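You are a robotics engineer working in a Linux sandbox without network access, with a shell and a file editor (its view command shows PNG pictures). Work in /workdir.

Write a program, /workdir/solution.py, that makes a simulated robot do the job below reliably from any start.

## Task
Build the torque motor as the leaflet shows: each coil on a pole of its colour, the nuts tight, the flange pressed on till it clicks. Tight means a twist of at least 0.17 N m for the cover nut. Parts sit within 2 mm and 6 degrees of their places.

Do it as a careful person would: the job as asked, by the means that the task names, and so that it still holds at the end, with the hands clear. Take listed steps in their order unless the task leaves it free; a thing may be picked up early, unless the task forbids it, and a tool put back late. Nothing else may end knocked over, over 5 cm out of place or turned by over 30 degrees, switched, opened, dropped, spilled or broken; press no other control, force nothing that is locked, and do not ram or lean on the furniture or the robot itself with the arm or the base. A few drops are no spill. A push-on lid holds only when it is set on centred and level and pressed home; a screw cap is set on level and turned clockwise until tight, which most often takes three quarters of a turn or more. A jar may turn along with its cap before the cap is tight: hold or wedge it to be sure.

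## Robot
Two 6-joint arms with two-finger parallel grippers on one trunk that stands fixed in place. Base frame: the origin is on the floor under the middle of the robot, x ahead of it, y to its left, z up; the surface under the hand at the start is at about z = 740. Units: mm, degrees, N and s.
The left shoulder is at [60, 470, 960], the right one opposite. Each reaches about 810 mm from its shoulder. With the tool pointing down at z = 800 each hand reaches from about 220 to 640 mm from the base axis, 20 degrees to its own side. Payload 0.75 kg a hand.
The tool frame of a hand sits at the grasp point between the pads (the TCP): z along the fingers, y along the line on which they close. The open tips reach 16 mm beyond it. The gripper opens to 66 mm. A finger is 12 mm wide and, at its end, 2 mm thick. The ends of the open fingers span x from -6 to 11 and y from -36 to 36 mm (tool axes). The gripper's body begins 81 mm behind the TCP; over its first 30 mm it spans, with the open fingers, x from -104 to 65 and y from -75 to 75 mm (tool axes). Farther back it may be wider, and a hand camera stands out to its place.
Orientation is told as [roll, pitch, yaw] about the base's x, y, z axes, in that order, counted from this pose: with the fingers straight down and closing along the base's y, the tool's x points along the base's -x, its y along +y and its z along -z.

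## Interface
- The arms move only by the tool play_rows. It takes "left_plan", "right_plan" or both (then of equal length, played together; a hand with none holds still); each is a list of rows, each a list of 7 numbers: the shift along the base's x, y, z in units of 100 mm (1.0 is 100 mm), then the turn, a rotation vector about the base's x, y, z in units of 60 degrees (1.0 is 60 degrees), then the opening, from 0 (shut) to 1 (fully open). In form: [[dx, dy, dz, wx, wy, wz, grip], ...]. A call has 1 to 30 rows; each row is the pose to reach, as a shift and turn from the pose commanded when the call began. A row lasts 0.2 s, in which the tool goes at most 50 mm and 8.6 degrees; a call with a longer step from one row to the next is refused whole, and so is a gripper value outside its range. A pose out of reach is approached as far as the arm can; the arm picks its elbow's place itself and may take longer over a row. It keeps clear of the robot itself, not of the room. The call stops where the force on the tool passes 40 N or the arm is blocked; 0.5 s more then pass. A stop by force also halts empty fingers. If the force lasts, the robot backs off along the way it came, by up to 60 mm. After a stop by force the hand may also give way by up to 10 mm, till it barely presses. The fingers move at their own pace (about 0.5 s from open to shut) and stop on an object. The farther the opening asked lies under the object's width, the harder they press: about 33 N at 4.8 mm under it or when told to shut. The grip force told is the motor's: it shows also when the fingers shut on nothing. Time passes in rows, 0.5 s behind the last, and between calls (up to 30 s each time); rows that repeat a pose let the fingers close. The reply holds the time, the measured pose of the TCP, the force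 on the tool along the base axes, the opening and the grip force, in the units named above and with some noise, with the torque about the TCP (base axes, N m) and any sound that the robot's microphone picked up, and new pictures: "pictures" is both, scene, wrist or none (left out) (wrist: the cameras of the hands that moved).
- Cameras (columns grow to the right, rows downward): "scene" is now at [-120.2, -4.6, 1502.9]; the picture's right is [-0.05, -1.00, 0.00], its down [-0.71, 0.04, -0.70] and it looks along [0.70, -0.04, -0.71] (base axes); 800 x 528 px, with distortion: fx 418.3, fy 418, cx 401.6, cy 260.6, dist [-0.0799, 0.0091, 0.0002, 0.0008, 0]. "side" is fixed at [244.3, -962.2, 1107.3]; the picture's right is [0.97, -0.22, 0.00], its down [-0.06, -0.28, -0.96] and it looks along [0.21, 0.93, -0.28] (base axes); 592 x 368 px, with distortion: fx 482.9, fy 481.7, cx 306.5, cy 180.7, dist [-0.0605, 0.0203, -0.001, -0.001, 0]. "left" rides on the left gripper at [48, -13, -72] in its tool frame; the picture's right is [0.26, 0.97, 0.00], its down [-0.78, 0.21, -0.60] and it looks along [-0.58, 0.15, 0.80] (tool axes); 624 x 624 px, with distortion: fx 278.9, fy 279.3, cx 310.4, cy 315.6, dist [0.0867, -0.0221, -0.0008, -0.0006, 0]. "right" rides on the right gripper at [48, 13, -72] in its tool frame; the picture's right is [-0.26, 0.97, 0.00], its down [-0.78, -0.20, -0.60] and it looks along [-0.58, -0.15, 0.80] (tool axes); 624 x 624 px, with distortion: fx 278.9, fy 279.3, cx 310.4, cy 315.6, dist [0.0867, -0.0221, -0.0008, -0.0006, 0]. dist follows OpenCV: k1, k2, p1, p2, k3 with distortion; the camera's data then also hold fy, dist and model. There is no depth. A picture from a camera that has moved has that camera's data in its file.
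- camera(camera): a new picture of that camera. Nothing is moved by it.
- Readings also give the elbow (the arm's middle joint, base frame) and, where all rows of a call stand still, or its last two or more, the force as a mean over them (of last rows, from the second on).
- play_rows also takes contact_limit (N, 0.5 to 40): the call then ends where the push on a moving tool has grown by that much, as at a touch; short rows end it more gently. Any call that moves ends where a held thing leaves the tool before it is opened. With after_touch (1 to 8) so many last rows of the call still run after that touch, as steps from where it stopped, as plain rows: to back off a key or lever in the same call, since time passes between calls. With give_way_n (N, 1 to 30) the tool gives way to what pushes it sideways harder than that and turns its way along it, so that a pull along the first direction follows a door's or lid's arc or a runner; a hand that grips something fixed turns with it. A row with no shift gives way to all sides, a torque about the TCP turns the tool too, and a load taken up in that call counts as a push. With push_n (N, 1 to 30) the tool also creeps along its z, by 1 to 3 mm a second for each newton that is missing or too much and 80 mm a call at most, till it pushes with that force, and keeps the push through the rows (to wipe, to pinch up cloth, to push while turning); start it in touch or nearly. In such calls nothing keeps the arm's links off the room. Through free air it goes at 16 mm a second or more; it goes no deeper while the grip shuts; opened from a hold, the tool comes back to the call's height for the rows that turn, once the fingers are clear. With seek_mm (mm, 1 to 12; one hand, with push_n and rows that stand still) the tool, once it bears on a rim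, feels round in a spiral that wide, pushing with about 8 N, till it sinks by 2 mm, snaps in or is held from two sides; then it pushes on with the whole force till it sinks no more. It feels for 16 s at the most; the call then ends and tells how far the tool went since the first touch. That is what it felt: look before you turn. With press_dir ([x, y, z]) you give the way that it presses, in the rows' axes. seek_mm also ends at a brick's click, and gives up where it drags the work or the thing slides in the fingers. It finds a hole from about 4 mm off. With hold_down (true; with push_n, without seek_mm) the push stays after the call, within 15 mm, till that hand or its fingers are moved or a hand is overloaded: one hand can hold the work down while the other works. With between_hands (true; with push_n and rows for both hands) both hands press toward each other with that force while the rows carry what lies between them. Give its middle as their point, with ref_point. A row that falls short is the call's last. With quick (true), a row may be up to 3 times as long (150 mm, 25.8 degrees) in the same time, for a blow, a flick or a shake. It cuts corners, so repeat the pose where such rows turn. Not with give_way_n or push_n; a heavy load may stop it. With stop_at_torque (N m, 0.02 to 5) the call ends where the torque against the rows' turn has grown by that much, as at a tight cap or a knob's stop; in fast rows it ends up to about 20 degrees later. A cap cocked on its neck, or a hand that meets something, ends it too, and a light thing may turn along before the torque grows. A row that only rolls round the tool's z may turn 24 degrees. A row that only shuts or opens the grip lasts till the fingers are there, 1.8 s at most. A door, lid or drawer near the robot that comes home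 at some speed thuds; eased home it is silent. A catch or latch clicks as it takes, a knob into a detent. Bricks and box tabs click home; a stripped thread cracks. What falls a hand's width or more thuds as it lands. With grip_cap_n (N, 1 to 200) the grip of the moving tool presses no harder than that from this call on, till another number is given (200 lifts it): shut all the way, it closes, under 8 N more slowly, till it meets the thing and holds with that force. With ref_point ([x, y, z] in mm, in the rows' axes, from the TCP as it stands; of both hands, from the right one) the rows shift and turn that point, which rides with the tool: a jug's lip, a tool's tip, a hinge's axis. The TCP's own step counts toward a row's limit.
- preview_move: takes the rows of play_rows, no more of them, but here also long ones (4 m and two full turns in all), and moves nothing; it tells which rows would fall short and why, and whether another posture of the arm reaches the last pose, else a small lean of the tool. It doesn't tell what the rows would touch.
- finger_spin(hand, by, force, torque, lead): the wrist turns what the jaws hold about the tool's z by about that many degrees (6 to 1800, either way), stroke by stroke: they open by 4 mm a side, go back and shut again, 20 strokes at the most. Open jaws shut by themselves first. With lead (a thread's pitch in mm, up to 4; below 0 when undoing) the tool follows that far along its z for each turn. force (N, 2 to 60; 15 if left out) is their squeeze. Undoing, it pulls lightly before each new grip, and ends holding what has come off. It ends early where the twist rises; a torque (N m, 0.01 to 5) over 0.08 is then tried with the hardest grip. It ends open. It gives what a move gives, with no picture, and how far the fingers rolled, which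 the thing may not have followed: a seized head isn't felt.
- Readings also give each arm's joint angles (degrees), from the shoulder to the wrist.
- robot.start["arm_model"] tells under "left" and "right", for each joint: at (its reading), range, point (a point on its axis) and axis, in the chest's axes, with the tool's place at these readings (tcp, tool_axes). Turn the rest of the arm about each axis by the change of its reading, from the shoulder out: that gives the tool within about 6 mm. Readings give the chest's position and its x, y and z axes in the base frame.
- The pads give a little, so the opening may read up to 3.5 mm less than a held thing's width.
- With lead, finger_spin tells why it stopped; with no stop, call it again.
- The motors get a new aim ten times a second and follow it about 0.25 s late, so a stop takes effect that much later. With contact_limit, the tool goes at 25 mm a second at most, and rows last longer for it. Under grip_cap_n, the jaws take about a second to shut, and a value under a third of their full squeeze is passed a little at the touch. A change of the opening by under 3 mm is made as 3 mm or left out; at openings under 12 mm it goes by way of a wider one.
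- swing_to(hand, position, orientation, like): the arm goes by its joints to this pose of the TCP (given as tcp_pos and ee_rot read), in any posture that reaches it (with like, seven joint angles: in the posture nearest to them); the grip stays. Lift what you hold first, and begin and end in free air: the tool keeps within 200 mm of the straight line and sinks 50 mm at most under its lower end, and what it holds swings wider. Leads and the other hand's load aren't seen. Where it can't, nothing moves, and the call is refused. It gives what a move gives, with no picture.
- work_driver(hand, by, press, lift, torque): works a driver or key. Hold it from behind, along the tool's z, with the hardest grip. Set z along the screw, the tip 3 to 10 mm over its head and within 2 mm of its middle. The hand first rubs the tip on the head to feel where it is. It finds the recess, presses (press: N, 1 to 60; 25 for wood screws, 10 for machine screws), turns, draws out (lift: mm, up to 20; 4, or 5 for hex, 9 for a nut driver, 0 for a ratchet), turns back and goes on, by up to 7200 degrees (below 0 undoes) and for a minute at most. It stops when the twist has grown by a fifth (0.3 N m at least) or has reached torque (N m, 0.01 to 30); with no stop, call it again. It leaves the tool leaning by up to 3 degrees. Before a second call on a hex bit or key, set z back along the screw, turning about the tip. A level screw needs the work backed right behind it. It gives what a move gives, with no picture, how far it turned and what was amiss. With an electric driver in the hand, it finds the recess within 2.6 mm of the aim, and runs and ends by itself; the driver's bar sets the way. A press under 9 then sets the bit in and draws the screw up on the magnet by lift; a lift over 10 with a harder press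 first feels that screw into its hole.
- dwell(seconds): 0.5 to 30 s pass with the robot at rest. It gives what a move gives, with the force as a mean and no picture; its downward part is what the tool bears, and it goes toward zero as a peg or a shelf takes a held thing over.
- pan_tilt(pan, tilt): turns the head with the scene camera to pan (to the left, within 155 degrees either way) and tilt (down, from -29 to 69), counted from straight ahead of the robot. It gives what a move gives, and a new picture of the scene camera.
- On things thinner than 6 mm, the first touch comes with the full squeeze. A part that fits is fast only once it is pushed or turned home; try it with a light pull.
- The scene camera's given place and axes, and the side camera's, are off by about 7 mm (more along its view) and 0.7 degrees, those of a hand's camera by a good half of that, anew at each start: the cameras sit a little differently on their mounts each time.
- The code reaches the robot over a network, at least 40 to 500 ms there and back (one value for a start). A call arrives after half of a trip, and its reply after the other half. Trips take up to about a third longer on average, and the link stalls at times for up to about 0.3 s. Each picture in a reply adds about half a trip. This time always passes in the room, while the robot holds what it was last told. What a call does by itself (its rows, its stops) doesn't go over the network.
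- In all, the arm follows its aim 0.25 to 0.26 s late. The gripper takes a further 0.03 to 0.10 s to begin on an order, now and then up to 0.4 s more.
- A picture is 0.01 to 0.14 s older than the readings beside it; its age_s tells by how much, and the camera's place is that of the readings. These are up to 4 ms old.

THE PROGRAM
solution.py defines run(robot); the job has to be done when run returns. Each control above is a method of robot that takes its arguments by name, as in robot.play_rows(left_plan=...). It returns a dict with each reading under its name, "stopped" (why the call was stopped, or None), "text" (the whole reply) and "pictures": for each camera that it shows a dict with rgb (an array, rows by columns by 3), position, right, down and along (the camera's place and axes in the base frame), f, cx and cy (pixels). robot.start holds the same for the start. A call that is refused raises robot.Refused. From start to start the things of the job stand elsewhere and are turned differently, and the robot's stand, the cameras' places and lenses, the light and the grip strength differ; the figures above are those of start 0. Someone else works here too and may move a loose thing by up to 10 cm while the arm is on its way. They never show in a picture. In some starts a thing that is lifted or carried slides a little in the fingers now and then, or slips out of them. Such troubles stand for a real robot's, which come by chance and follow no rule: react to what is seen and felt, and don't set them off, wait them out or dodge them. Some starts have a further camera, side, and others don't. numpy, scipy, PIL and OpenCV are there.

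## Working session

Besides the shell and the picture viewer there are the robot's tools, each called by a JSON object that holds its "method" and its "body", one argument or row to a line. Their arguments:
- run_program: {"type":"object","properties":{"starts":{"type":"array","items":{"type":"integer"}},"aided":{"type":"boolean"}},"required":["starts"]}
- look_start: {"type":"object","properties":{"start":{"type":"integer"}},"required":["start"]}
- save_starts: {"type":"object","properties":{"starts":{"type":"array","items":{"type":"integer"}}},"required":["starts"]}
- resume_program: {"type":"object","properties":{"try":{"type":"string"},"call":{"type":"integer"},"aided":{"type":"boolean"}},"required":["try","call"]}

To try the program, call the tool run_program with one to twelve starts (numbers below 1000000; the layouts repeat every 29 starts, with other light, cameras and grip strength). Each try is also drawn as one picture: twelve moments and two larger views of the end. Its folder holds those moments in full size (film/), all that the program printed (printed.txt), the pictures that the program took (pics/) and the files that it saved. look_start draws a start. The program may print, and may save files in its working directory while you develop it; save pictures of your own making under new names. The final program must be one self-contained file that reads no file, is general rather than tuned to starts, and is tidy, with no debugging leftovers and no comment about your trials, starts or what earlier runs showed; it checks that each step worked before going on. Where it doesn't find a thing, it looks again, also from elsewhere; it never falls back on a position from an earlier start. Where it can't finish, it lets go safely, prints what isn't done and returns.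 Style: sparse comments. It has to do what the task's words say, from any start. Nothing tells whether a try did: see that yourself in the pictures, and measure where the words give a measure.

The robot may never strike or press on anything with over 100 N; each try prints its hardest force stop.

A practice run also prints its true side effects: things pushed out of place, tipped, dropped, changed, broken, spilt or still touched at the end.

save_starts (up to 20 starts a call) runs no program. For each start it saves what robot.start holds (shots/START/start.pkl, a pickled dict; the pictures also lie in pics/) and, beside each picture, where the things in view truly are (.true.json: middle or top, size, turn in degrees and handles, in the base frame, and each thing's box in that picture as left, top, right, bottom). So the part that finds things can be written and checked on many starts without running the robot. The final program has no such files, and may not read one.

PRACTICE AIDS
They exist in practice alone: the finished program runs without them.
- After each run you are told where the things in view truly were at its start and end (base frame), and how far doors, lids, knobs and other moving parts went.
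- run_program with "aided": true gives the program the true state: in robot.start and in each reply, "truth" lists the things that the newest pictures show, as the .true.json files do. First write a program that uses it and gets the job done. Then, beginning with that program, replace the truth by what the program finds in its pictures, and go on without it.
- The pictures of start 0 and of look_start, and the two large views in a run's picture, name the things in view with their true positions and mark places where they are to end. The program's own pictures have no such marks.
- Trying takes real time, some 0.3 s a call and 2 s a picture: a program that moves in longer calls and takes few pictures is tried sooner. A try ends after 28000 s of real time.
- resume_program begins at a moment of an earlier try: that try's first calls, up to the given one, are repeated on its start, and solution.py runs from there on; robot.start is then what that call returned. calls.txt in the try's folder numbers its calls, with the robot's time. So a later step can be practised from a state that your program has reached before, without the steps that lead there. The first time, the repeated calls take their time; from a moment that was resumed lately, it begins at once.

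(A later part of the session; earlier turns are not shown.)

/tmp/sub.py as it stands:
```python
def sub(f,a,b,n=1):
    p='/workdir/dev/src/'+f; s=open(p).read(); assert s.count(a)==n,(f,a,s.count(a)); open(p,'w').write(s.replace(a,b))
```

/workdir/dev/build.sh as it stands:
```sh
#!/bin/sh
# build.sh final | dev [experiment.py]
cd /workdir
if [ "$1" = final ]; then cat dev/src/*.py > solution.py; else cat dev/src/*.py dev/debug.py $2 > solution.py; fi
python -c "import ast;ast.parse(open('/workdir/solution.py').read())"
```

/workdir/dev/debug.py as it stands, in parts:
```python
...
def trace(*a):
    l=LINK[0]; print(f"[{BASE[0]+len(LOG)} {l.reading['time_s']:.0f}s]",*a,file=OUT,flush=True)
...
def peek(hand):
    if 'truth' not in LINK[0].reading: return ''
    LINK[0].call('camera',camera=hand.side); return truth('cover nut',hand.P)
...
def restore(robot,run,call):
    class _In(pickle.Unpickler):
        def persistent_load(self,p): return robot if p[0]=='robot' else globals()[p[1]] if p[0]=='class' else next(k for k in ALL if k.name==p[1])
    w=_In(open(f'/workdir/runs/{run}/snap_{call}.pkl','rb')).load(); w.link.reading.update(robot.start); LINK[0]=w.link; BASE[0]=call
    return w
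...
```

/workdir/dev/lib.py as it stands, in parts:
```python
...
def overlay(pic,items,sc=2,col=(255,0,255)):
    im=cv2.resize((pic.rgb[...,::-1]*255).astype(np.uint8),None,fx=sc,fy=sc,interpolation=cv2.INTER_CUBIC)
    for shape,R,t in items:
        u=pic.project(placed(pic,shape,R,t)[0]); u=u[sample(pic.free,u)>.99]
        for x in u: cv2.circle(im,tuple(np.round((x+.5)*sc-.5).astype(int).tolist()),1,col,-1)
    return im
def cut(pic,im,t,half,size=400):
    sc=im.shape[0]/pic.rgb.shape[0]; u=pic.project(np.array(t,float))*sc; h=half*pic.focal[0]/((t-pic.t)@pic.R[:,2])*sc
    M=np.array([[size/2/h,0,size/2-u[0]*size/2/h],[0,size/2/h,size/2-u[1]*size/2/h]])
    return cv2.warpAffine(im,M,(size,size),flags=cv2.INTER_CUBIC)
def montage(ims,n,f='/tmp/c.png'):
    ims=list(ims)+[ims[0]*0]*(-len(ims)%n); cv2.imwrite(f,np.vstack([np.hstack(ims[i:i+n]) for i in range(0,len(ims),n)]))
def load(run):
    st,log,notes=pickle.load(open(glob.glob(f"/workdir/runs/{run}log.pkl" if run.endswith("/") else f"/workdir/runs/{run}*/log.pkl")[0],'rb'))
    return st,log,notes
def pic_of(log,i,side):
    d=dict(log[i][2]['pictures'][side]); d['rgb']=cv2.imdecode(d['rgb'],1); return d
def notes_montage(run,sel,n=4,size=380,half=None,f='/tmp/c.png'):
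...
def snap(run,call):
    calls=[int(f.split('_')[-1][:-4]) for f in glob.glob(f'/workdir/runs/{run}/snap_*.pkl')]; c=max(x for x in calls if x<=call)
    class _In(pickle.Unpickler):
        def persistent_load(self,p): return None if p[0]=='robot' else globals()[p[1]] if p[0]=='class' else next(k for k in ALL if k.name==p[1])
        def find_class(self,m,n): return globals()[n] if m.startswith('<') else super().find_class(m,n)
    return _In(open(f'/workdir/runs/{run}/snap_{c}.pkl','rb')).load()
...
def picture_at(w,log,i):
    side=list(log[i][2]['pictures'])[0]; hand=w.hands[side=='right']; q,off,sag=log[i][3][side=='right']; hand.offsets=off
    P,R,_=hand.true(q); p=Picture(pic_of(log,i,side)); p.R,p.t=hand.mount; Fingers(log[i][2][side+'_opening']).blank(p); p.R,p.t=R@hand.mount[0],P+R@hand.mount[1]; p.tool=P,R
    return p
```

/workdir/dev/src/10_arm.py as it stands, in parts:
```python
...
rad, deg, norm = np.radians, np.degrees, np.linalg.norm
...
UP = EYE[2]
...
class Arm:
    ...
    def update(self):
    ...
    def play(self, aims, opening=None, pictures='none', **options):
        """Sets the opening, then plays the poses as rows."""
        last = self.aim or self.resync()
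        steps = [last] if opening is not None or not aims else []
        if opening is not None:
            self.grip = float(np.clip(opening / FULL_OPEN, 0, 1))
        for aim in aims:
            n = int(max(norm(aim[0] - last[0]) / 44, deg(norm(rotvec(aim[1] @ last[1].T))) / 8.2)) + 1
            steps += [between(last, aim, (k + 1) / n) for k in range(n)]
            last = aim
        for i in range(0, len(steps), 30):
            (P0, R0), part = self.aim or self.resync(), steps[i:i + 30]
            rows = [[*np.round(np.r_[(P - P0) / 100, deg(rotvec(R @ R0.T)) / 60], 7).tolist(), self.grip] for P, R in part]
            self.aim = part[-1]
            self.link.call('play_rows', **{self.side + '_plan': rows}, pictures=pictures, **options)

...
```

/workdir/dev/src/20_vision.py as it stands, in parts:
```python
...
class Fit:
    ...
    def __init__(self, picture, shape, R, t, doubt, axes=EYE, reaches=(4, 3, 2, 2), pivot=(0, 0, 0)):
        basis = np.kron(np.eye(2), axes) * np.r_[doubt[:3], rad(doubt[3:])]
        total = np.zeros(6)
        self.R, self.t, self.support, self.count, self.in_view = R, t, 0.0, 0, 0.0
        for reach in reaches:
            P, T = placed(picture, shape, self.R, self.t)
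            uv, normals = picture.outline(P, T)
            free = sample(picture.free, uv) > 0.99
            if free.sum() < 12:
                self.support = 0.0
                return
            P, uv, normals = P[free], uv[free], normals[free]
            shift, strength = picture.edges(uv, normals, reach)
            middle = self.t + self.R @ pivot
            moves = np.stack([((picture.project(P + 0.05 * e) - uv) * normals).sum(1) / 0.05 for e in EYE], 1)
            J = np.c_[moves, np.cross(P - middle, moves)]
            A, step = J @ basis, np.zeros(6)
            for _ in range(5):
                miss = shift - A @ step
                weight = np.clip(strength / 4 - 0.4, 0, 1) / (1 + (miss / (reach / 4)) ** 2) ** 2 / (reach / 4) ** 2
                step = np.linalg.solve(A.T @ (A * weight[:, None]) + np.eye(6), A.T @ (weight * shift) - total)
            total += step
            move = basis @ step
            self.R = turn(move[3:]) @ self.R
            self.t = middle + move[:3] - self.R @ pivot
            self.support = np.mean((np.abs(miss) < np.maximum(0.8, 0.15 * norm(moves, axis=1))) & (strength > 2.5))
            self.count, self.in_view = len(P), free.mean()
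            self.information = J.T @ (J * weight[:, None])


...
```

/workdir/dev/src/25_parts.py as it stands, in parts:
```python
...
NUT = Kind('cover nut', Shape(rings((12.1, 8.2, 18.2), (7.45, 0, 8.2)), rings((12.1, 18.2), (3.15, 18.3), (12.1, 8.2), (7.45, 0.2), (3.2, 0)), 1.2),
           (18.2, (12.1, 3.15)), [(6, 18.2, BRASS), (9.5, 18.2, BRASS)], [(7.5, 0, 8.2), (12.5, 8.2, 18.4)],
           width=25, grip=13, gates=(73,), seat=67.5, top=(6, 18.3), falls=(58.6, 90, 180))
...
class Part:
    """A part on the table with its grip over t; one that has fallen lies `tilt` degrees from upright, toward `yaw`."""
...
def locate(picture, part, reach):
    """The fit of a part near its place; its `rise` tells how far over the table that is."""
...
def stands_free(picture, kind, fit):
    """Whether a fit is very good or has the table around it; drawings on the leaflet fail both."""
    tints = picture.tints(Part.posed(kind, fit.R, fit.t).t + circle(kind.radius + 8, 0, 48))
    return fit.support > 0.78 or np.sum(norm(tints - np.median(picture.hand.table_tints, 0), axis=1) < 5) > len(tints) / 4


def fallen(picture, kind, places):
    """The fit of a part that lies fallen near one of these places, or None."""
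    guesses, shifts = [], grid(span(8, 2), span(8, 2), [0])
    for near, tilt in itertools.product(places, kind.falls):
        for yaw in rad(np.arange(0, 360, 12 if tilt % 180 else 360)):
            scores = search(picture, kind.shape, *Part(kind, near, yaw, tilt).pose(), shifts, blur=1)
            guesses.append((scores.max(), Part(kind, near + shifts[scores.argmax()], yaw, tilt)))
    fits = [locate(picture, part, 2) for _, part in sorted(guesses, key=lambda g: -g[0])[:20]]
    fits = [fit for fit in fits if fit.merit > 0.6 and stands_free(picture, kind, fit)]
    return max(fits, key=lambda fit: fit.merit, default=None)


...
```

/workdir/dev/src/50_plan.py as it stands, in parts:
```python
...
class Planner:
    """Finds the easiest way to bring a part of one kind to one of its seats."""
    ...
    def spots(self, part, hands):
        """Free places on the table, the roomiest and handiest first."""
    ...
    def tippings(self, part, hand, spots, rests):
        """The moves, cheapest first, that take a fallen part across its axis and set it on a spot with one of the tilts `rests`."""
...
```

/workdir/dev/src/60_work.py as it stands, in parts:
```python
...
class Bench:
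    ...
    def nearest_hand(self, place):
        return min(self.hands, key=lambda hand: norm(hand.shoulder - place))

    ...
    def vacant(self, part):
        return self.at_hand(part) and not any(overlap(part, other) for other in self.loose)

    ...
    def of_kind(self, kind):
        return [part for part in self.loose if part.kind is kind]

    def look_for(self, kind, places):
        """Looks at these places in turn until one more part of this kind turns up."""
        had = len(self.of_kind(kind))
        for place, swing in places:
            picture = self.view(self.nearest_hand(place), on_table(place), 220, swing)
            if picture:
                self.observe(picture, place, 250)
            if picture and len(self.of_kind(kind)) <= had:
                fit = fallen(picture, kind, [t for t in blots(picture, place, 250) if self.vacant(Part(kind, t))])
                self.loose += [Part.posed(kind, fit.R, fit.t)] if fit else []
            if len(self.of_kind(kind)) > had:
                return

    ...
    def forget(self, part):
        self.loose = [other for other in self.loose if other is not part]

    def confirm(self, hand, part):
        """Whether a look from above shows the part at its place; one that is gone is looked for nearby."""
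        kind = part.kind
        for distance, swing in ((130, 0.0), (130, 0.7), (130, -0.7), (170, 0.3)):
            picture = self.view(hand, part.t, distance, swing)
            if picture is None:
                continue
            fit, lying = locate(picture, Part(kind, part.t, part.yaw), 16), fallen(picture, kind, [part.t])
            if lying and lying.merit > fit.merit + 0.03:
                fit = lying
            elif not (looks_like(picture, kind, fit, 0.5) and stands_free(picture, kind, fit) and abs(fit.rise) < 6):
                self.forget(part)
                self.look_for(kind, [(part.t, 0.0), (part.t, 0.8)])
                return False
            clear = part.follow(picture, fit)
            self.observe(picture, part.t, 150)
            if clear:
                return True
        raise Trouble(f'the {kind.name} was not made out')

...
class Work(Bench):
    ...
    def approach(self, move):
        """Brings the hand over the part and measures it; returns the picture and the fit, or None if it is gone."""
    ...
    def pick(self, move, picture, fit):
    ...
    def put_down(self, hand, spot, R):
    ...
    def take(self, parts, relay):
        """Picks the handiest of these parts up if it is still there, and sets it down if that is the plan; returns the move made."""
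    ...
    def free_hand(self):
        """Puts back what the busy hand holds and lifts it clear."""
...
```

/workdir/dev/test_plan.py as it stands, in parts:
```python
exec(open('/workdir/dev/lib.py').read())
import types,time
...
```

```bash
cd /workdir; grep -h -o "'heard': [^}]*" runs/02[3-9]*/out.txt | sort | uniq -c; grep -B12 -A6 TROUBLE runs/029_start73/out.txt | cut -c1-160
```

```text
     39 'heard': 'snap'
[710 1223s] rolled 2264 [-1.63 -0.07 -1.2 ] 23.5 -0.22 True 
[713 1226s]   settle 1.0 1 [0.04 1.43 1.68] [ 0.2  -0.06 -0.31]
[714 1229s] rolled 2308 [-1.3  -0.12 -1.48] 23.8 0.21 False 
[717 1233s]   settle 0.6 1 [0.42 0.73 0.34] [-0.31  0.59  0.68]
[718 1236s] rolled 2352 [-0.7   0.19 -0.25] 23.8 0.25 False 
[720 1239s]   settle 0.6 1 [0.84 0.45 0.77] [-0.12 -0.01 -0.08]
[721 1242s] rolled 2396 [-0.68  0.   -0.81] 23.8 0.15 False 
[723 1245s]   settle 0.6 1 [ 0.73 -0.59  0.65] [-0.24  0.17  0.02]
[724 1247s] STOPPED stopped in row 3 (right hand): the torque grew by the amount asked; the commanded pose is now the measured one
[724 1247s] rolled 2406 [ 0.27 -0.1  -0.58] 23.6 -0.18 True 
[728 1251s]   sight motor stator t [586.7  -50.48 740.13] tilt [-0.14  0.09] yaw -40.1 sup 0.58/245 
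[728 1251s] measured cover nut 61.3 [0.68 0.9  2.27] tilt 1.2 sup 0.69/139
[728 1251s] TROUBLE Trouble a nut did not get tight
[733 1258s]   find motor stator t [587.98 -48.14 737.66] tilt [ 1.18 -1.72] yaw -36.3 sup 0.46/550 
[735 1262s]   find motor stator t [586.34 -48.9  739.37] tilt [2.05 0.16] yaw -36.4 sup 0.41/513 
[737 1269s]   find motor stator t [586.91 -50.73 738.54] tilt [-0.71 -1.72] yaw -36.4 sup 0.52/472 
[739 1274s]   find motor stator t [586.36 -50.06 738.73] tilt [ 0.9  -1.04] yaw -36.5 sup 0.47/519 
[741 1278s]   find motor stator t [585.72 -50.04 739.27] tilt [-0.03  0.21] yaw -36.3 sup 0.75/558 
[741 1278s] stroke right 34 [ 80.7 -15.3]
```

```bash
cd /workdir; grep -E "KNOCKED|took|TROUBLE|fallen|plan|Error|confirm" runs/026_start64/out.txt | cut -c1-190 | tail -50
```

```text
[146 242s]   plan yellow coil left lean 0 take -40 give -50 cost 37.4 [431.62 187.09] SPOT [380.47  73.93 740.  ] cpu 0.7
[153 252s]   fallen yellow coil [463.03 225.92] 49 90 ([456.0, 222.0, 755.0], -40.0, 90)
[153 252s]   confirm yellow coil left False [431.62 187.09] [0. 0.]
[153 252s]   plan yellow coil left lean 40(-40, 50) take 49 give -90 cost 37.7 [463.03 225.92] SPOT [344.47  37.93 740.  ] cpu 0.3
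[155 256s]   confirm yellow coil left True [463.03 225.92] [-0.76  0.58]
[155 256s]   plan yellow coil left lean 40(-40, 50) take 49 give -90 cost 37.7 [462.27 226.49] SPOT [344.47  37.93 740.  ] cpu 0.3
[176 288s]   fallen yellow coil [424.62 265.56] -127 90 ([423.0, 265.0, 755.0], -37.0, 90)
[188 318s]   plan yellow coil left lean 50(50, -40) take 53 give 30 cost 38.4 [424.62 265.56] SPOT [440.47 145.93 740.  ] cpu 0.3
[191 326s]   confirm yellow coil left True [424.62 265.56] [ 0.53 -0.64]
[191 326s]   plan yellow coil left lean 50(50, -40) take 52 give 30 cost 38.3 [425.14 264.92] SPOT [440.47 145.93 740.  ] cpu 0.3
[209 358s]   plan yellow coil left lean 0 take -40 give -50 cost 37.9 [440.31 146.12] SPOT [380.47  73.93 740.  ] cpu 1.6
[211 366s]   confirm yellow coil left True [440.31 146.12] [-0.1   0.54]
[211 366s]   plan yellow coil left lean 0 take -40 give -50 cost 37.9 [440.21 146.66] SPOT [380.47  73.93 740.  ] cpu 1.6
[227 392s]   plan yellow coil right lean 28 take 60 give 40 cost 23.9 [380.68  73.92] seat [46.  0.  0.] cpu 0.1
[230 402s]   confirm yellow coil right True [380.68  73.92] [-0.34  0.63]
[230 402s]   plan yellow coil right lean 28 take 60 give 40 cost 23.0 [380.34  74.55] seat [46.  0.  0.] cpu 0.1
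[263 453s]   confirm cover nut left True [427.49  17.56] [-0.72 -1.1 ]
[284 489s]   confirm cover nut right True [400.18 -31.15] [0.21 1.46]
[300 518s] KNOCKED 90 ([327.0, -112.0, 753.0], 100.0, 90)
[304 529s]   fallen cover nut [ 334.58 -109.77] 9 90 ([327.0, -112.0, 753.0], 100.0, 90)
[304 529s]   plan cover nut right lean 40(-40, 50) take 9 give 20 cost 37.1 [ 334.58 -109.77] SPOT [344.47 -70.07 740.  ] cpu 0.5
[306 534s]   confirm cover nut right True [ 334.58 -109.77] [-0.67  0.41]
[306 534s]   plan cover nut right lean 40(-40, 50) take 9 give 20 cost 37.1 [ 333.91 -109.36] SPOT [344.47 -70.07 740.  ] cpu 0.5
[324 564s] took [344.47 -70.07 740.  ] [(array([ 332.87, -178.54]), 0.0), (array([438.56, -29.15]), 0.0), (array([345.32, -68.73]), 0)] ([343.0, -71.0, 749.0], 146.0, 0)
[326 572s]   confirm cover nut right True [345.32 -68.73] [1.8  0.52]
[328 575s]   confirm cover nut right True [ 332.87 -178.54] [1.48 1.29]
[346 605s] KNOCKED 90 ([373.0, -122.0, 751.0], 117.0, 58)
[350 615s]   confirm cover nut right False [ 380.15 -130.45] [0. 0.]
ValueError: min() iterable argument is empty
```

```bash
cd /workdir; ls runs/027_start89/*.pkl | sort -t_ -k3 -n | head -3; cat > /tmp/exp.py <<'E'
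def right_it(w,kind):
    for _ in range(7):
        p=w.loose[-1]
        if p.kind is not kind: trace('LOST IT'); return
        if not p.tilt:
            if w.confirm(w.nearest_hand(p.t),p) and not p.tilt: trace('UPRIGHT',peek(w.busy)); return
            continue
        m=w.take([p],'never')
        trace('took',m and m.spot,[(p.t[:2],p.tilt) for p in w.of_kind(kind)],peek(w.busy))
def knock(w,part,tilt):
    w.confirm(w.nearest_hand(part.t),part); pl=Planner(w,part.kind)
    m=min(filter(None,[next(pl.tippings(part,h,pl.spots(part,[h])[:4],[tilt]),None) for h in w.hands]),key=lambda m:m.cost)
    w.pick(m,*w.approach(m)); w.put_down(m.hand,m.spot,m.give); trace('KNOCKED',tilt,peek(m.hand)); return w.loose[-1]
def experiment(robot):
    w=restore(robot,'027_start89',SNAP)
    for h in w.hands: h.update(); h.aim=None
    for k,tilts in enumerate(((58.6,),(90,180),(58.6,),(90,180),(58.6,))):
        p=sorted(w.of_kind(NUT),key=lambda p:p.t[0])[k%2]
        try:
            for t in tilts: p=knock(w,p,t)
            w.forget(p); w.look_for(NUT,[(p.t+[20,30,0],0.0),(p.t,0.8)]); right_it(w,NUT)
        except (Trouble,ValueError) as e: trace('FAILED',repr(e)); w.free_hand()
E
n=$(ls runs/027_start89/snap*.pkl | sed 's/.*snap_//;s/.pkl//' | sort -n | sed -n 6p); echo $n; sed -i "s/SNAP/$n/" /tmp/exp.py; dev/build.sh dev /tmp/exp.py
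```

```text
runs/027_start89/log.pkl
runs/027_start89/snap_40.pkl
runs/027_start89/snap_63.pkl
190
```

{"method": "resume_program", "body": {
  "try": "027_start89",
  "call": 190,
  "aided": true
}}

```text
start 89: the program ran to its end; ended at 695 s after 252 calls; force stops 0; side effects: none; picture: runs/030_start89/film.png
truly, at the start (base frame, mm): motor stator middle [472.0, 111.0, 776.0], turned -83.0 degrees; red coil middle [458.0, 245.0, 752.0], turned -74.0 degrees; yellow coil middle [662.0, 383.0, 752.0], turned -85.0 degrees; blue coil middle [308.0, 144.0, 752.0], turned 157.0 degrees; red coil middle [616.0, 279.0, 752.0], turned -27.0 degrees; yellow coil middle [456.0, 388.0, 752.0], turned -133.0 degrees; blue coil middle [522.0, 306.0, 752.0], turned 143.0 degrees; ball bearing middle [609.0, 209.0, 745.0], turned 58.0 degrees; magnet rotor middle [328.0, -89.0, 761.0], turned -94.0 degrees; motor cover middle [532.0, -221.0, 750.0], turned 146.0 degrees; output flange middle [351.0, 426.0, 747.0], turned 109.0 degrees; cover nut middle [604.0, 121.0, 749.0], turned 61.0 degrees; cover nut middle [306.0, 37.0, 749.0], turned -23.0 degrees; cover nut middle [353.0, 325.0, 749.0], turned -109.0 degrees; green plug middle [430.0, -418.0, 747.0], turned 1.0 degrees
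truly, at the end (base frame, mm): motor stator middle [472.0, 111.0, 776.0], turned -83.0 degrees; red coil middle [467.0, 157.0, 768.0], turned -84.0 degrees; yellow coil middle [514.0, 93.0, 768.0], turned -96.0 degrees; blue coil middle [435.0, 83.0, 768.0], turned 147.0 degrees; red coil middle [477.0, 66.0, 768.0], turned 3.0 degrees; yellow coil middle [430.0, 129.0, 768.0], turned -173.0 degrees; blue coil middle [522.0, 306.0, 752.0], turned 143.0 degrees; ball bearing middle [609.0, 209.0, 745.0], turned 58.0 degrees; magnet rotor middle [328.0, -89.0, 761.0], turned -94.0 degrees; motor cover middle [532.0, -221.0, 750.0], turned 146.0 degrees; output flange middle [351.0, 426.0, 747.0], turned 109.0 degrees; cover nut middle [604.0, 121.0, 749.0], turned 61.0 degrees; cover nut middle [453.0, -97.0, 749.0], turned 1.0 degrees; cover nut middle [418.0, -158.0, 751.0], turned 61.0 degrees; green plug middle [430.0, -418.0, 747.0], turned 1.0 degrees; orange plug middle [480.0, -448.0, 747.0], turned 1.0 degrees
```

```bash
cd /workdir; grep -E "KNOCKED|took|TROUBLE|fallen|plan|Error|confirm|UPRIGHT|LOST|FAILED|map|STOP" runs/030_start89/out.txt | cut -c1-210 | tail -80
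```

```text
[193 283s]   confirm cover nut left True [311.71  36.07] [-1.02 -4.04]
[210 313s] KNOCKED 58.6 ([389.0, -197.0, 751.0], -29.0, 58)
[212 316s]   fallen cover nut [ 393.88 -197.67] 43 58.6 merit 0.91 ([389.0, -197.0, 751.0], -29.0, 58)
[212 316s]   plan cover nut right lean 30(-30, 29) take 43 give 30 cost 15.5 [ 393.88 -197.67] SPOT [298.42  18.35 740.  ] cpu 0.4
[214 320s]   fallen cover nut [ 393.04 -198.2 ] 43 58.6 merit 0.69 ([389.0, -197.0, 751.0], -29.0, 58)
[214 320s]   confirm cover nut right True [ 393.88 -197.67] [-0.84 -0.53]
[214 320s]   plan cover nut right lean 30(-30, 29) take 43 give 30 cost 15.5 [ 393.04 -198.2 ] SPOT [298.42  18.35 740.  ] cpu 0.3
[229 342s] took [298.42  18.35 740.  ] [(array([358.79, 323.61]), 0.0), (array([609.  , 117.91]), 0.0), (array([298.6 ,  19.22]), 0)] ([296.0, 23.0, 749.0], -27.0, 0)
[232 354s]   confirm cover nut left True [298.6   19.22] [ 1.06 -1.48]
[233 354s] UPRIGHT ([296.0, 23.0, 749.0], -27.0, 0)
[235 358s]   confirm cover nut left True [358.79 323.61] [-1.4  -2.28]
[257 387s] KNOCKED 90 ([308.0, 97.0, 752.0], -30.0, 90)
[259 394s]   fallen cover nut [308.37  91.43] -120 90 merit 0.87 ([308.0, 97.0, 752.0], -30.0, 90)
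[259 394s]   confirm cover nut left True [309.73  90.99] [-1.37  0.44]
[274 421s] KNOCKED 180 ([307.0, 93.0, 749.0], -41.0, 180)
[276 428s]   map + [('cover nut', 309, 89)] - []
[280 434s]   map + [('cover nut', 310, 89)] - []
[280 434s]   confirm cover nut left False [309.37  89.5 ] [0. 0.]
[284 440s]   map + [('cover nut', 310, 89)] - []
[284 440s]   confirm cover nut left False [309.83  89.25] [0. 0.]
[288 446s]   map + [('cover nut', 310, 89)] - []
[288 446s]   confirm cover nut left False [309.84  89.1 ] [0. 0.]
[292 452s]   map + [('cover nut', 310, 89)] - []
[292 452s]   confirm cover nut left False [309.93  89.26] [0. 0.]
[294 455s]   fallen cover nut [310.39  89.64] 180 180 merit 0.63 ([307.0, 93.0, 749.0], -41.0, 180)
[294 455s]   confirm cover nut left True [309.98  89.28] [0.41 0.36]
[294 455s]   plan cover nut right lean 50(50, -40) take 120 give 60 cost 82.4 [310.39  89.64] SPOT [ 394.42 -197.65  740.  ] cpu 0.4
[297 465s]   fallen cover nut [310.75  91.32] 180 180 merit 0.68 ([307.0, 93.0, 749.0], -41.0, 180)
[297 465s]   confirm cover nut right True [310.39  89.64] [0.36 1.68]
[297 465s]   plan cover nut right lean 50(50, -40) take 120 give 60 cost 82.4 [310.75  91.32] SPOT [ 394.42 -197.65  740.  ] cpu 0.4
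[313 491s] took [ 394.42 -197.65  740.  ] [(array([609.  , 117.91]), 0.0), (array([299.65,  17.74]), 0), (array([ 394.16, -197.91]), 90)] ([388.0, -190.0, 752.0], 150.0, 90)
[313 491s]   plan cover nut right lean 10(10, -21) take 60 give 40 cost 39.9 [ 394.16 -197.91] SPOT [ 418.42 -161.65  740.  ] cpu 0.4
[315 496s]   fallen cover nut [ 387.18 -196.57] -120 90 merit 0.86 ([388.0, -190.0, 752.0], 150.0, 90)
[315 496s]   confirm cover nut right True [ 394.16 -197.91] [-6.98  1.34]
[315 496s]   plan cover nut right lean 10(10, -21) take 60 give 40 cost 39.9 [ 387.18 -196.57] SPOT [ 418.42 -161.65  740.  ] cpu 0.4
[330 517s] took [ 418.42 -161.65  740.  ] [(array([609.  , 117.91]), 0.0), (array([299.65,  17.74]), 0), (array([ 417.91, -162.18]), 58.6)] ([418.0, -158.0, 751.0], 61.0, 58)
[333 527s]   confirm cover nut left True [299.65  17.74] [0.04 0.68]
[353 558s] KNOCKED 58.6 ([365.0, -187.0, 751.0], -32.0, 58)
[355 562s]   map + [('cover nut', 368, -189)] - []
[357 565s]   fallen cover nut [ 369.29 -187.9 ] 36 58.6 merit 0.68 ([365.0, -187.0, 751.0], -32.0, 58)
[357 565s]   confirm cover nut right True [ 367.94 -189.47] [1.35 1.57]
[357 565s]   plan cover nut right lean 30(-30, 29) take 36 give 80 cost 15.6 [ 369.29 -187.9 ] SPOT [442.42 -65.65 740.  ] cpu 0.4
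[359 568s]   fallen cover nut [ 369.43 -188.13] 40 58.6 merit 0.65 ([365.0, -187.0, 751.0], -32.0, 58)
[359 568s]   confirm cover nut right True [ 369.29 -187.9 ] [ 0.14 -0.23]
[359 568s]   plan cover nut right lean 30(-30, 29) take 40 give 80 cost 15.5 [ 369.43 -188.13] SPOT [442.42 -65.65 740.  ] cpu 0.4
[375 591s] took [442.42 -65.65 740.  ] [(array([609.  , 117.91]), 0.0), (array([ 417.91, -162.18]), 58.6), (array([442.48, -65.29]), 0)] ([440.0, -62.0, 749.0], 23.0, 0)
[377 596s]   confirm cover nut right True [442.48 -65.29] [1.64 1.31]
[378 596s] UPRIGHT ([440.0, -62.0, 749.0], 23.0, 0)
[380 598s]   confirm cover nut right True [444.12 -63.98] [ 0.32 -0.04]
[396 624s] KNOCKED 90 ([365.0, -187.0, 753.0], -60.0, 90)
[398 629s]   fallen cover nut [ 369.85 -188.15] 30 90 merit 0.81 ([365.0, -187.0, 753.0], -60.0, 90)
[398 629s]   confirm cover nut right True [ 369.96 -186.17] [-0.11 -1.98]
[398 629s] FAILED ValueError('min() iterable argument is empty')
[403 635s]   fallen cover nut [ 369.69 -188.16] 30 90 merit 0.75 ([365.0, -187.0, 753.0], -60.0, 90)
[403 635s]   confirm cover nut right True [ 369.85 -188.15] [-0.16 -0.01]
[419 657s] KNOCKED 58.6 ([451.0, -101.0, 751.0], -45.0, 58)
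[421 661s]   fallen cover nut [ 455.74 -101.24] 39 58.6 merit 0.83 ([451.0, -101.0, 751.0], -45.0, 58)
[421 661s]   plan cover nut right lean 9(-9, 50) take 39 give 80 cost 29.6 [ 455.74 -101.24] SPOT [ 454.42 -101.65  740.  ] cpu 0.3
[423 664s]   fallen cover nut [ 454.93 -101.6 ] 40 58.6 merit 0.76 ([451.0, -101.0, 751.0], -45.0, 58)
[423 664s]   confirm cover nut right True [ 455.74 -101.24] [-0.81 -0.36]
[423 664s]   plan cover nut right lean 9(-9, 50) take 40 give 80 cost 29.4 [ 454.93 -101.6 ] SPOT [ 454.42 -101.65  740.  ] cpu 0.3
[439 688s] took [ 454.42 -101.65  740.  ] [(array([609.  , 117.91]), 0.0), (array([ 417.91, -162.18]), 58.6), (array([ 454.92, -100.9 ]), 0)] ([453.0, -97.0, 749.0], 1.0, 0)
[441 694s]   confirm cover nut right True [ 454.92 -100.9 ] [2.04 2.49]
[442 694s] UPRIGHT ([453.0, -97.0, 749.0], 1.0, 0)
```

```bash
cd /workdir; cat > /tmp/a.py <<'E'
exec(open('/workdir/dev/lib.py').read())
st,log,notes=load('030_start89/'); w=snap('027_start89',190); ims=[]; ims2=[]
for i in range(274-190,300-190):
    if log[i][2]['pictures'] and log[i][0]=='play_rows':
        p=picture_at(w,log,i); p.hand=w.hands[list(log[i][2]['pictures'])[0]=='right']; t=np.array([310,89.5,740.])
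        up=locate(p,Part(NUT,t),16); dn=locate(p,Part(NUT,t,0,180),6)
        print(i+191,round(norm(p.t-t)),f'up {up.support:.2f} {up.rise:.1f} {up.merit:.2f} down {dn.support:.2f} {dn.rise:.1f} {dn.merit:.2f}',stands_free(p,NUT,dn))
        ims.append(cut(p,overlay(p,[],6),t+UP*9,22,300)); ims2.append(cut(p,overlay(p,[(NUT.shape,dn.R,dn.t)],6),t+UP*9,22,300))
montage([ims[k] for k in (0,1,-3,-2,-1)]+[ims2[k] for k in (0,1,-3,-2,-1)],5)
E
python /tmp/a.py
```

```text
276 305 up 0.76 -9.9 0.51 down 0.64 -6.8 0.47 True
278 214 up 0.77 -11.2 0.49 down 0.64 -4.4 0.54 True
280 302 up 0.76 -13.2 0.43 down 0.67 -7.0 0.49 True
282 214 up 0.76 -10.8 0.49 down 0.66 -3.3 0.58 True
284 301 up 0.74 -14.4 0.38 down 0.69 -8.4 0.48 True
286 214 up 0.79 -11.4 0.50 down 0.63 -4.1 0.53 True
288 302 up 0.75 -12.3 0.45 down 0.67 -6.0 0.52 True
290 213 up 0.79 -11.2 0.51 down 0.66 -4.2 0.55 True
292 301 up 0.75 -13.6 0.41 down 0.65 -8.0 0.45 True
294 213 up 0.81 -11.4 0.53 down 0.70 -4.1 0.60 True
297 211 up 0.84 -9.1 0.61 down 0.77 -2.7 0.70 True
299 111 up 0.35 -3.5 0.27 down 0.71 0.4 0.70 True
```

View /tmp/c.png

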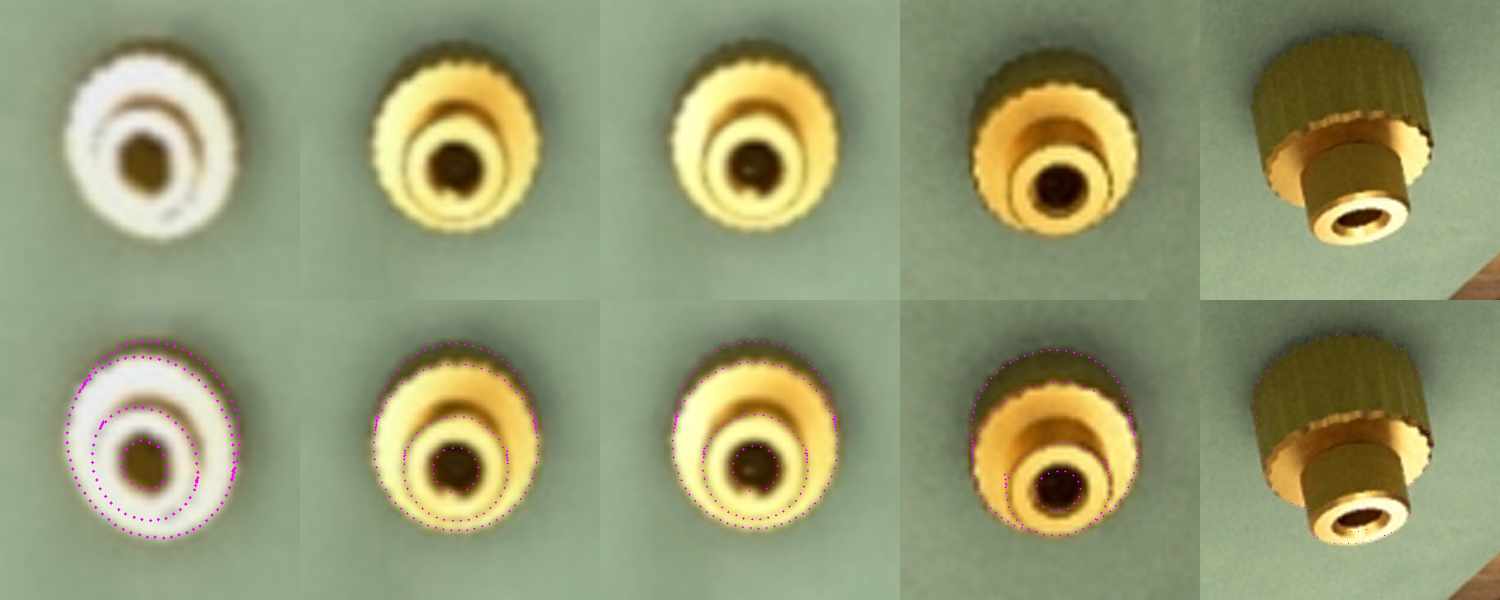

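```bash
cd /workdir; python - <<'E'
exec(open('/tmp/sub.py').read())
sub('25_parts.py','def fallen(picture, kind, places):','def fallen(picture, kind, places, least):')
sub('25_parts.py','fit.merit > 0.6 and stands_free','fit.merit > least and stands_free')
sub('60_work.py','if self.vacant(Part(kind, t))])','if self.vacant(Part(kind, t))], 0.6)')
sub('60_work.py','fallen(picture, kind, [part.t])','fallen(picture, kind, [part.t], 0.45)')
sub('20_vision.py','''        self.R, self.t, self.support, self.count, self.in_view = R, t, 0.0, 0, 0.0
''','''        self.R, self.t, self.support, self.count, self.in_view = R, t, 0.0, 0, 0.0
        self.information = np.zeros((6, 6))
''')
E
grep -B10 -A22 "TROUBLE" runs/027_start77/out.txt | cut -c1-150 | grep -v find; python dev/calls.py 027_start77/ right 88 100 | cut -c1-170
```

```text
[82 146s]     run [ 0.25  0.6  27.51] True
[86 150s]   sight motor stator t [ 465.11 -155.38  740.38] tilt [-0.08 -0.16] yaw -22.7 sup 0.89/469 
[86 150s] measured red coil 16.0 [-0.06  0.25 -0.27] tilt 0.4 sup 0.80/192
[86 150s] ===== red coil
[86 150s]   plan red coil right lean 34 take 40 give -70 cost 26.7 [584.69 -24.77] seat [ 23.   -39.84   0.  ] cpu 1.9
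[88 156s]   confirm red coil right True [584.69 -24.77] [-2.11  2.8 ]
[88 156s]   plan red coil right lean 34 take 40 give -70 cost 26.3 [582.58 -21.97] seat [ 23.   -39.84   0.  ] cpu 2.0
[90 163s]   locate red coil t [582.63 -21.74 740.03] tilt [ 0.25 -0.31] yaw -0.0 sup 0.85/222 
[91 164s]   settle 0.3 0 [0.3  0.43 1.17] [ 0.12 -0.05 -0.  ]
[100 172s]   settle 3.9 8 [2.51 1.94 4.68] [ 0.1  -0.29 -0.29]
[100 172s] TROUBLE Trouble the fingers did not get around the red coil
[117 206s]   plan red coil right lean 34 take 60 give -70 cost 27.8 [582.55 -21.81] seat [ 23.   -39.84   0.  ] cpu 2.1
[119 212s]   confirm red coil right True [582.55 -21.81] [ 0.43 -0.32]
[119 212s]   plan red coil right lean 34 take 60 give -70 cost 28.0 [582.98 -22.13] seat [ 23.   -39.84   0.  ] cpu 2.1
[121 219s]   locate red coil t [582.3  -21.48 739.82] tilt [ 0.3 -0.2] yaw -0.0 sup 0.86/222 
[122 221s]   settle 0.5 0 [-0.56  0.52 -0.01] [0.11 0.1  0.19]
[124 223s]   settle 0.5 1 [ 0.27 -0.43 -0.25] [-0.1   0.01 -0.05]
[128 233s]   held red coil t [ 469.46 -202.56  828.39] tilt [-0.8   0.32] yaw -130.3 sup 0.87/154 
[128 233s]   sight motor stator t [ 466.01 -155.61  740.27] tilt [ 0.05 -0.11] yaw -22.5 sup 0.76/260 
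[130 235s]   held red coil t [ 469.85 -202.68  790.16] tilt [-0.97 -0.14] yaw -130.2 sup 0.88/154 
[130 235s]   sight motor stator t [ 465.9  -155.5   740.35] tilt [ 0.   -0.15] yaw -22.5 sup 0.79/260 
[138 242s]   settle 1.1 8 [-0.46  0.31 -0.36] [ 0.17 -0.    0.55]
[138 242s]     hover 41 [-0.2   0.93 43.14] 
[139 243s]     press 6.1 [-0.34 -0.76 35.94] 
[139 243s]     enter 41 [-0.34 -0.76 35.94] True
[140 244s]     sink [-0.07 -0.38 27.8 ] 
[140 244s]     run [-0.07 -0.38 27.8 ] True
[144 248s]   sight motor stator t [ 465.83 -155.51  740.61] tilt [-0.   -0.15] yaw -22.5 sup 0.79/258 
88 play_ (1, array([0., 0., 0.]), 1.0) P [546.3 -60.6 860.3] F [-22 -19  -1] q [40.5 54.6 42.  -1.5 66.4  6.7] 65.7  
89 play_ (14, array([ 36.7,  38.2, -58.1]), 1.0) P [586.2 -21.7 806.9] F [4 4 4] q [40.8 59.3 49.  -2.1 35.5  7.9] 65.7  
90 play_ (1, array([0., 0., 0.]), 1.0) P [586.1 -21.8 806.5] F [4 4 4] q [40.8 59.3 49.  -2.1 35.5  7.9] 65.7  
91 play_ (3, array([ -0.2,   0.1, -13.6]), 0.64) P [584.9 -22.5 790.8] F [-6 -6  4] q [40.8 60.7 49.1 -2.1 34.4  7.9] 41.9  
92 play_ (3, array([  2.6,   2.2, -16.3]), 0.64) P [586.2 -21.1 774.2] F [-6 -5  6] q [40.8 62.8 48.3 -2.2 32.7  8. ] 41.9  
93 play_ (1, array([-1.9, -1.8, -3.9]), 0.64) P [586.2 -22.1 772.6] F [4 3 3] q [40.8 62.8 48.6 -2.5 32.4  8.1] 41.9  
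94 play_ (1, array([-0.5,  0.1, -0.4]), 0.64) P [585.7 -22.7 771.3] F [0 0 4] q [40.8 62.9 48.8 -2.7 32.5  8.4] 41.9  
95 play_ (1, array([ 0.3,  0.5, -0. ]), 0.64) P [584.5 -23.5 766.6] F [-20 -19   5] q [40.8 63.3 48.8 -2.7 32.5  8.3] 41.9  
96 play_ (1, array([ 5.6,  4.9, 31.7]), 0.64) P [587.2 -19.8 775.9] F [-7 -7 -2] q [40.8 63.2 47.2 -2.2 33.6  8.2] 41.9  
97 play_ (1, array([ -3.5,  -3.4, -17.8]), 0.64) P [588.  -20.2 776.4] F [10  7  0] q [40.8 63.2 47.1 -2.6 33.6  8.4] 41.9  
98 play_ (1, array([-0.4,  0.1, -0.5]), 0.64) P [587.9 -20.3 776. ] F [10  8  0] q [40.8 63.2 47.2 -2.6 33.6  8.4] 41.9  
99 play_ (1, array([-0.2, -0.1, -0.5]), 0.64) P [587.8 -20.1 775.9] F [7 3 2] q [40.9 63.2 47.2 -2.7 33.5  8.6] 41.9  
100 play_ (1, array([-0. ,  0.1, -0.1]), 0.64) P [587.  -20.8 773.3] F [ 6  7 -1] q [40.9 63.3 47.6 -2.7 33.3  8.6] 41.9  
```

```bash
cd /workdir && cat dev/build.sh && wc -l dev/src/* && ls runs | tail -20
```

```text
#!/bin/sh
# build.sh final | dev [experiment.py]
cd /workdir
if [ "$1" = final ]; then cat dev/src/*.py > solution.py; else cat dev/src/*.py dev/debug.py $2 > solution.py; fi
python -c "import ast;ast.parse(open('/workdir/solution.py').read())"
  344 dev/src/10_arm.py
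  220 dev/src/20_vision.py
  172 dev/src/25_parts.py
  169 dev/src/30_hand.py
  149 dev/src/40_motor.py
  180 dev/src/50_plan.py
  546 dev/src/60_work.py
 1780 total
025_start55
025_start56
025_start59
025_start64
026_start64
027_start67
027_start69
027_start72
027_start73
027_start74
027_start77
027_start79
027_start80
027_start83
027_start86
027_start87
027_start89
028_start80
029_start73
030_start89
```

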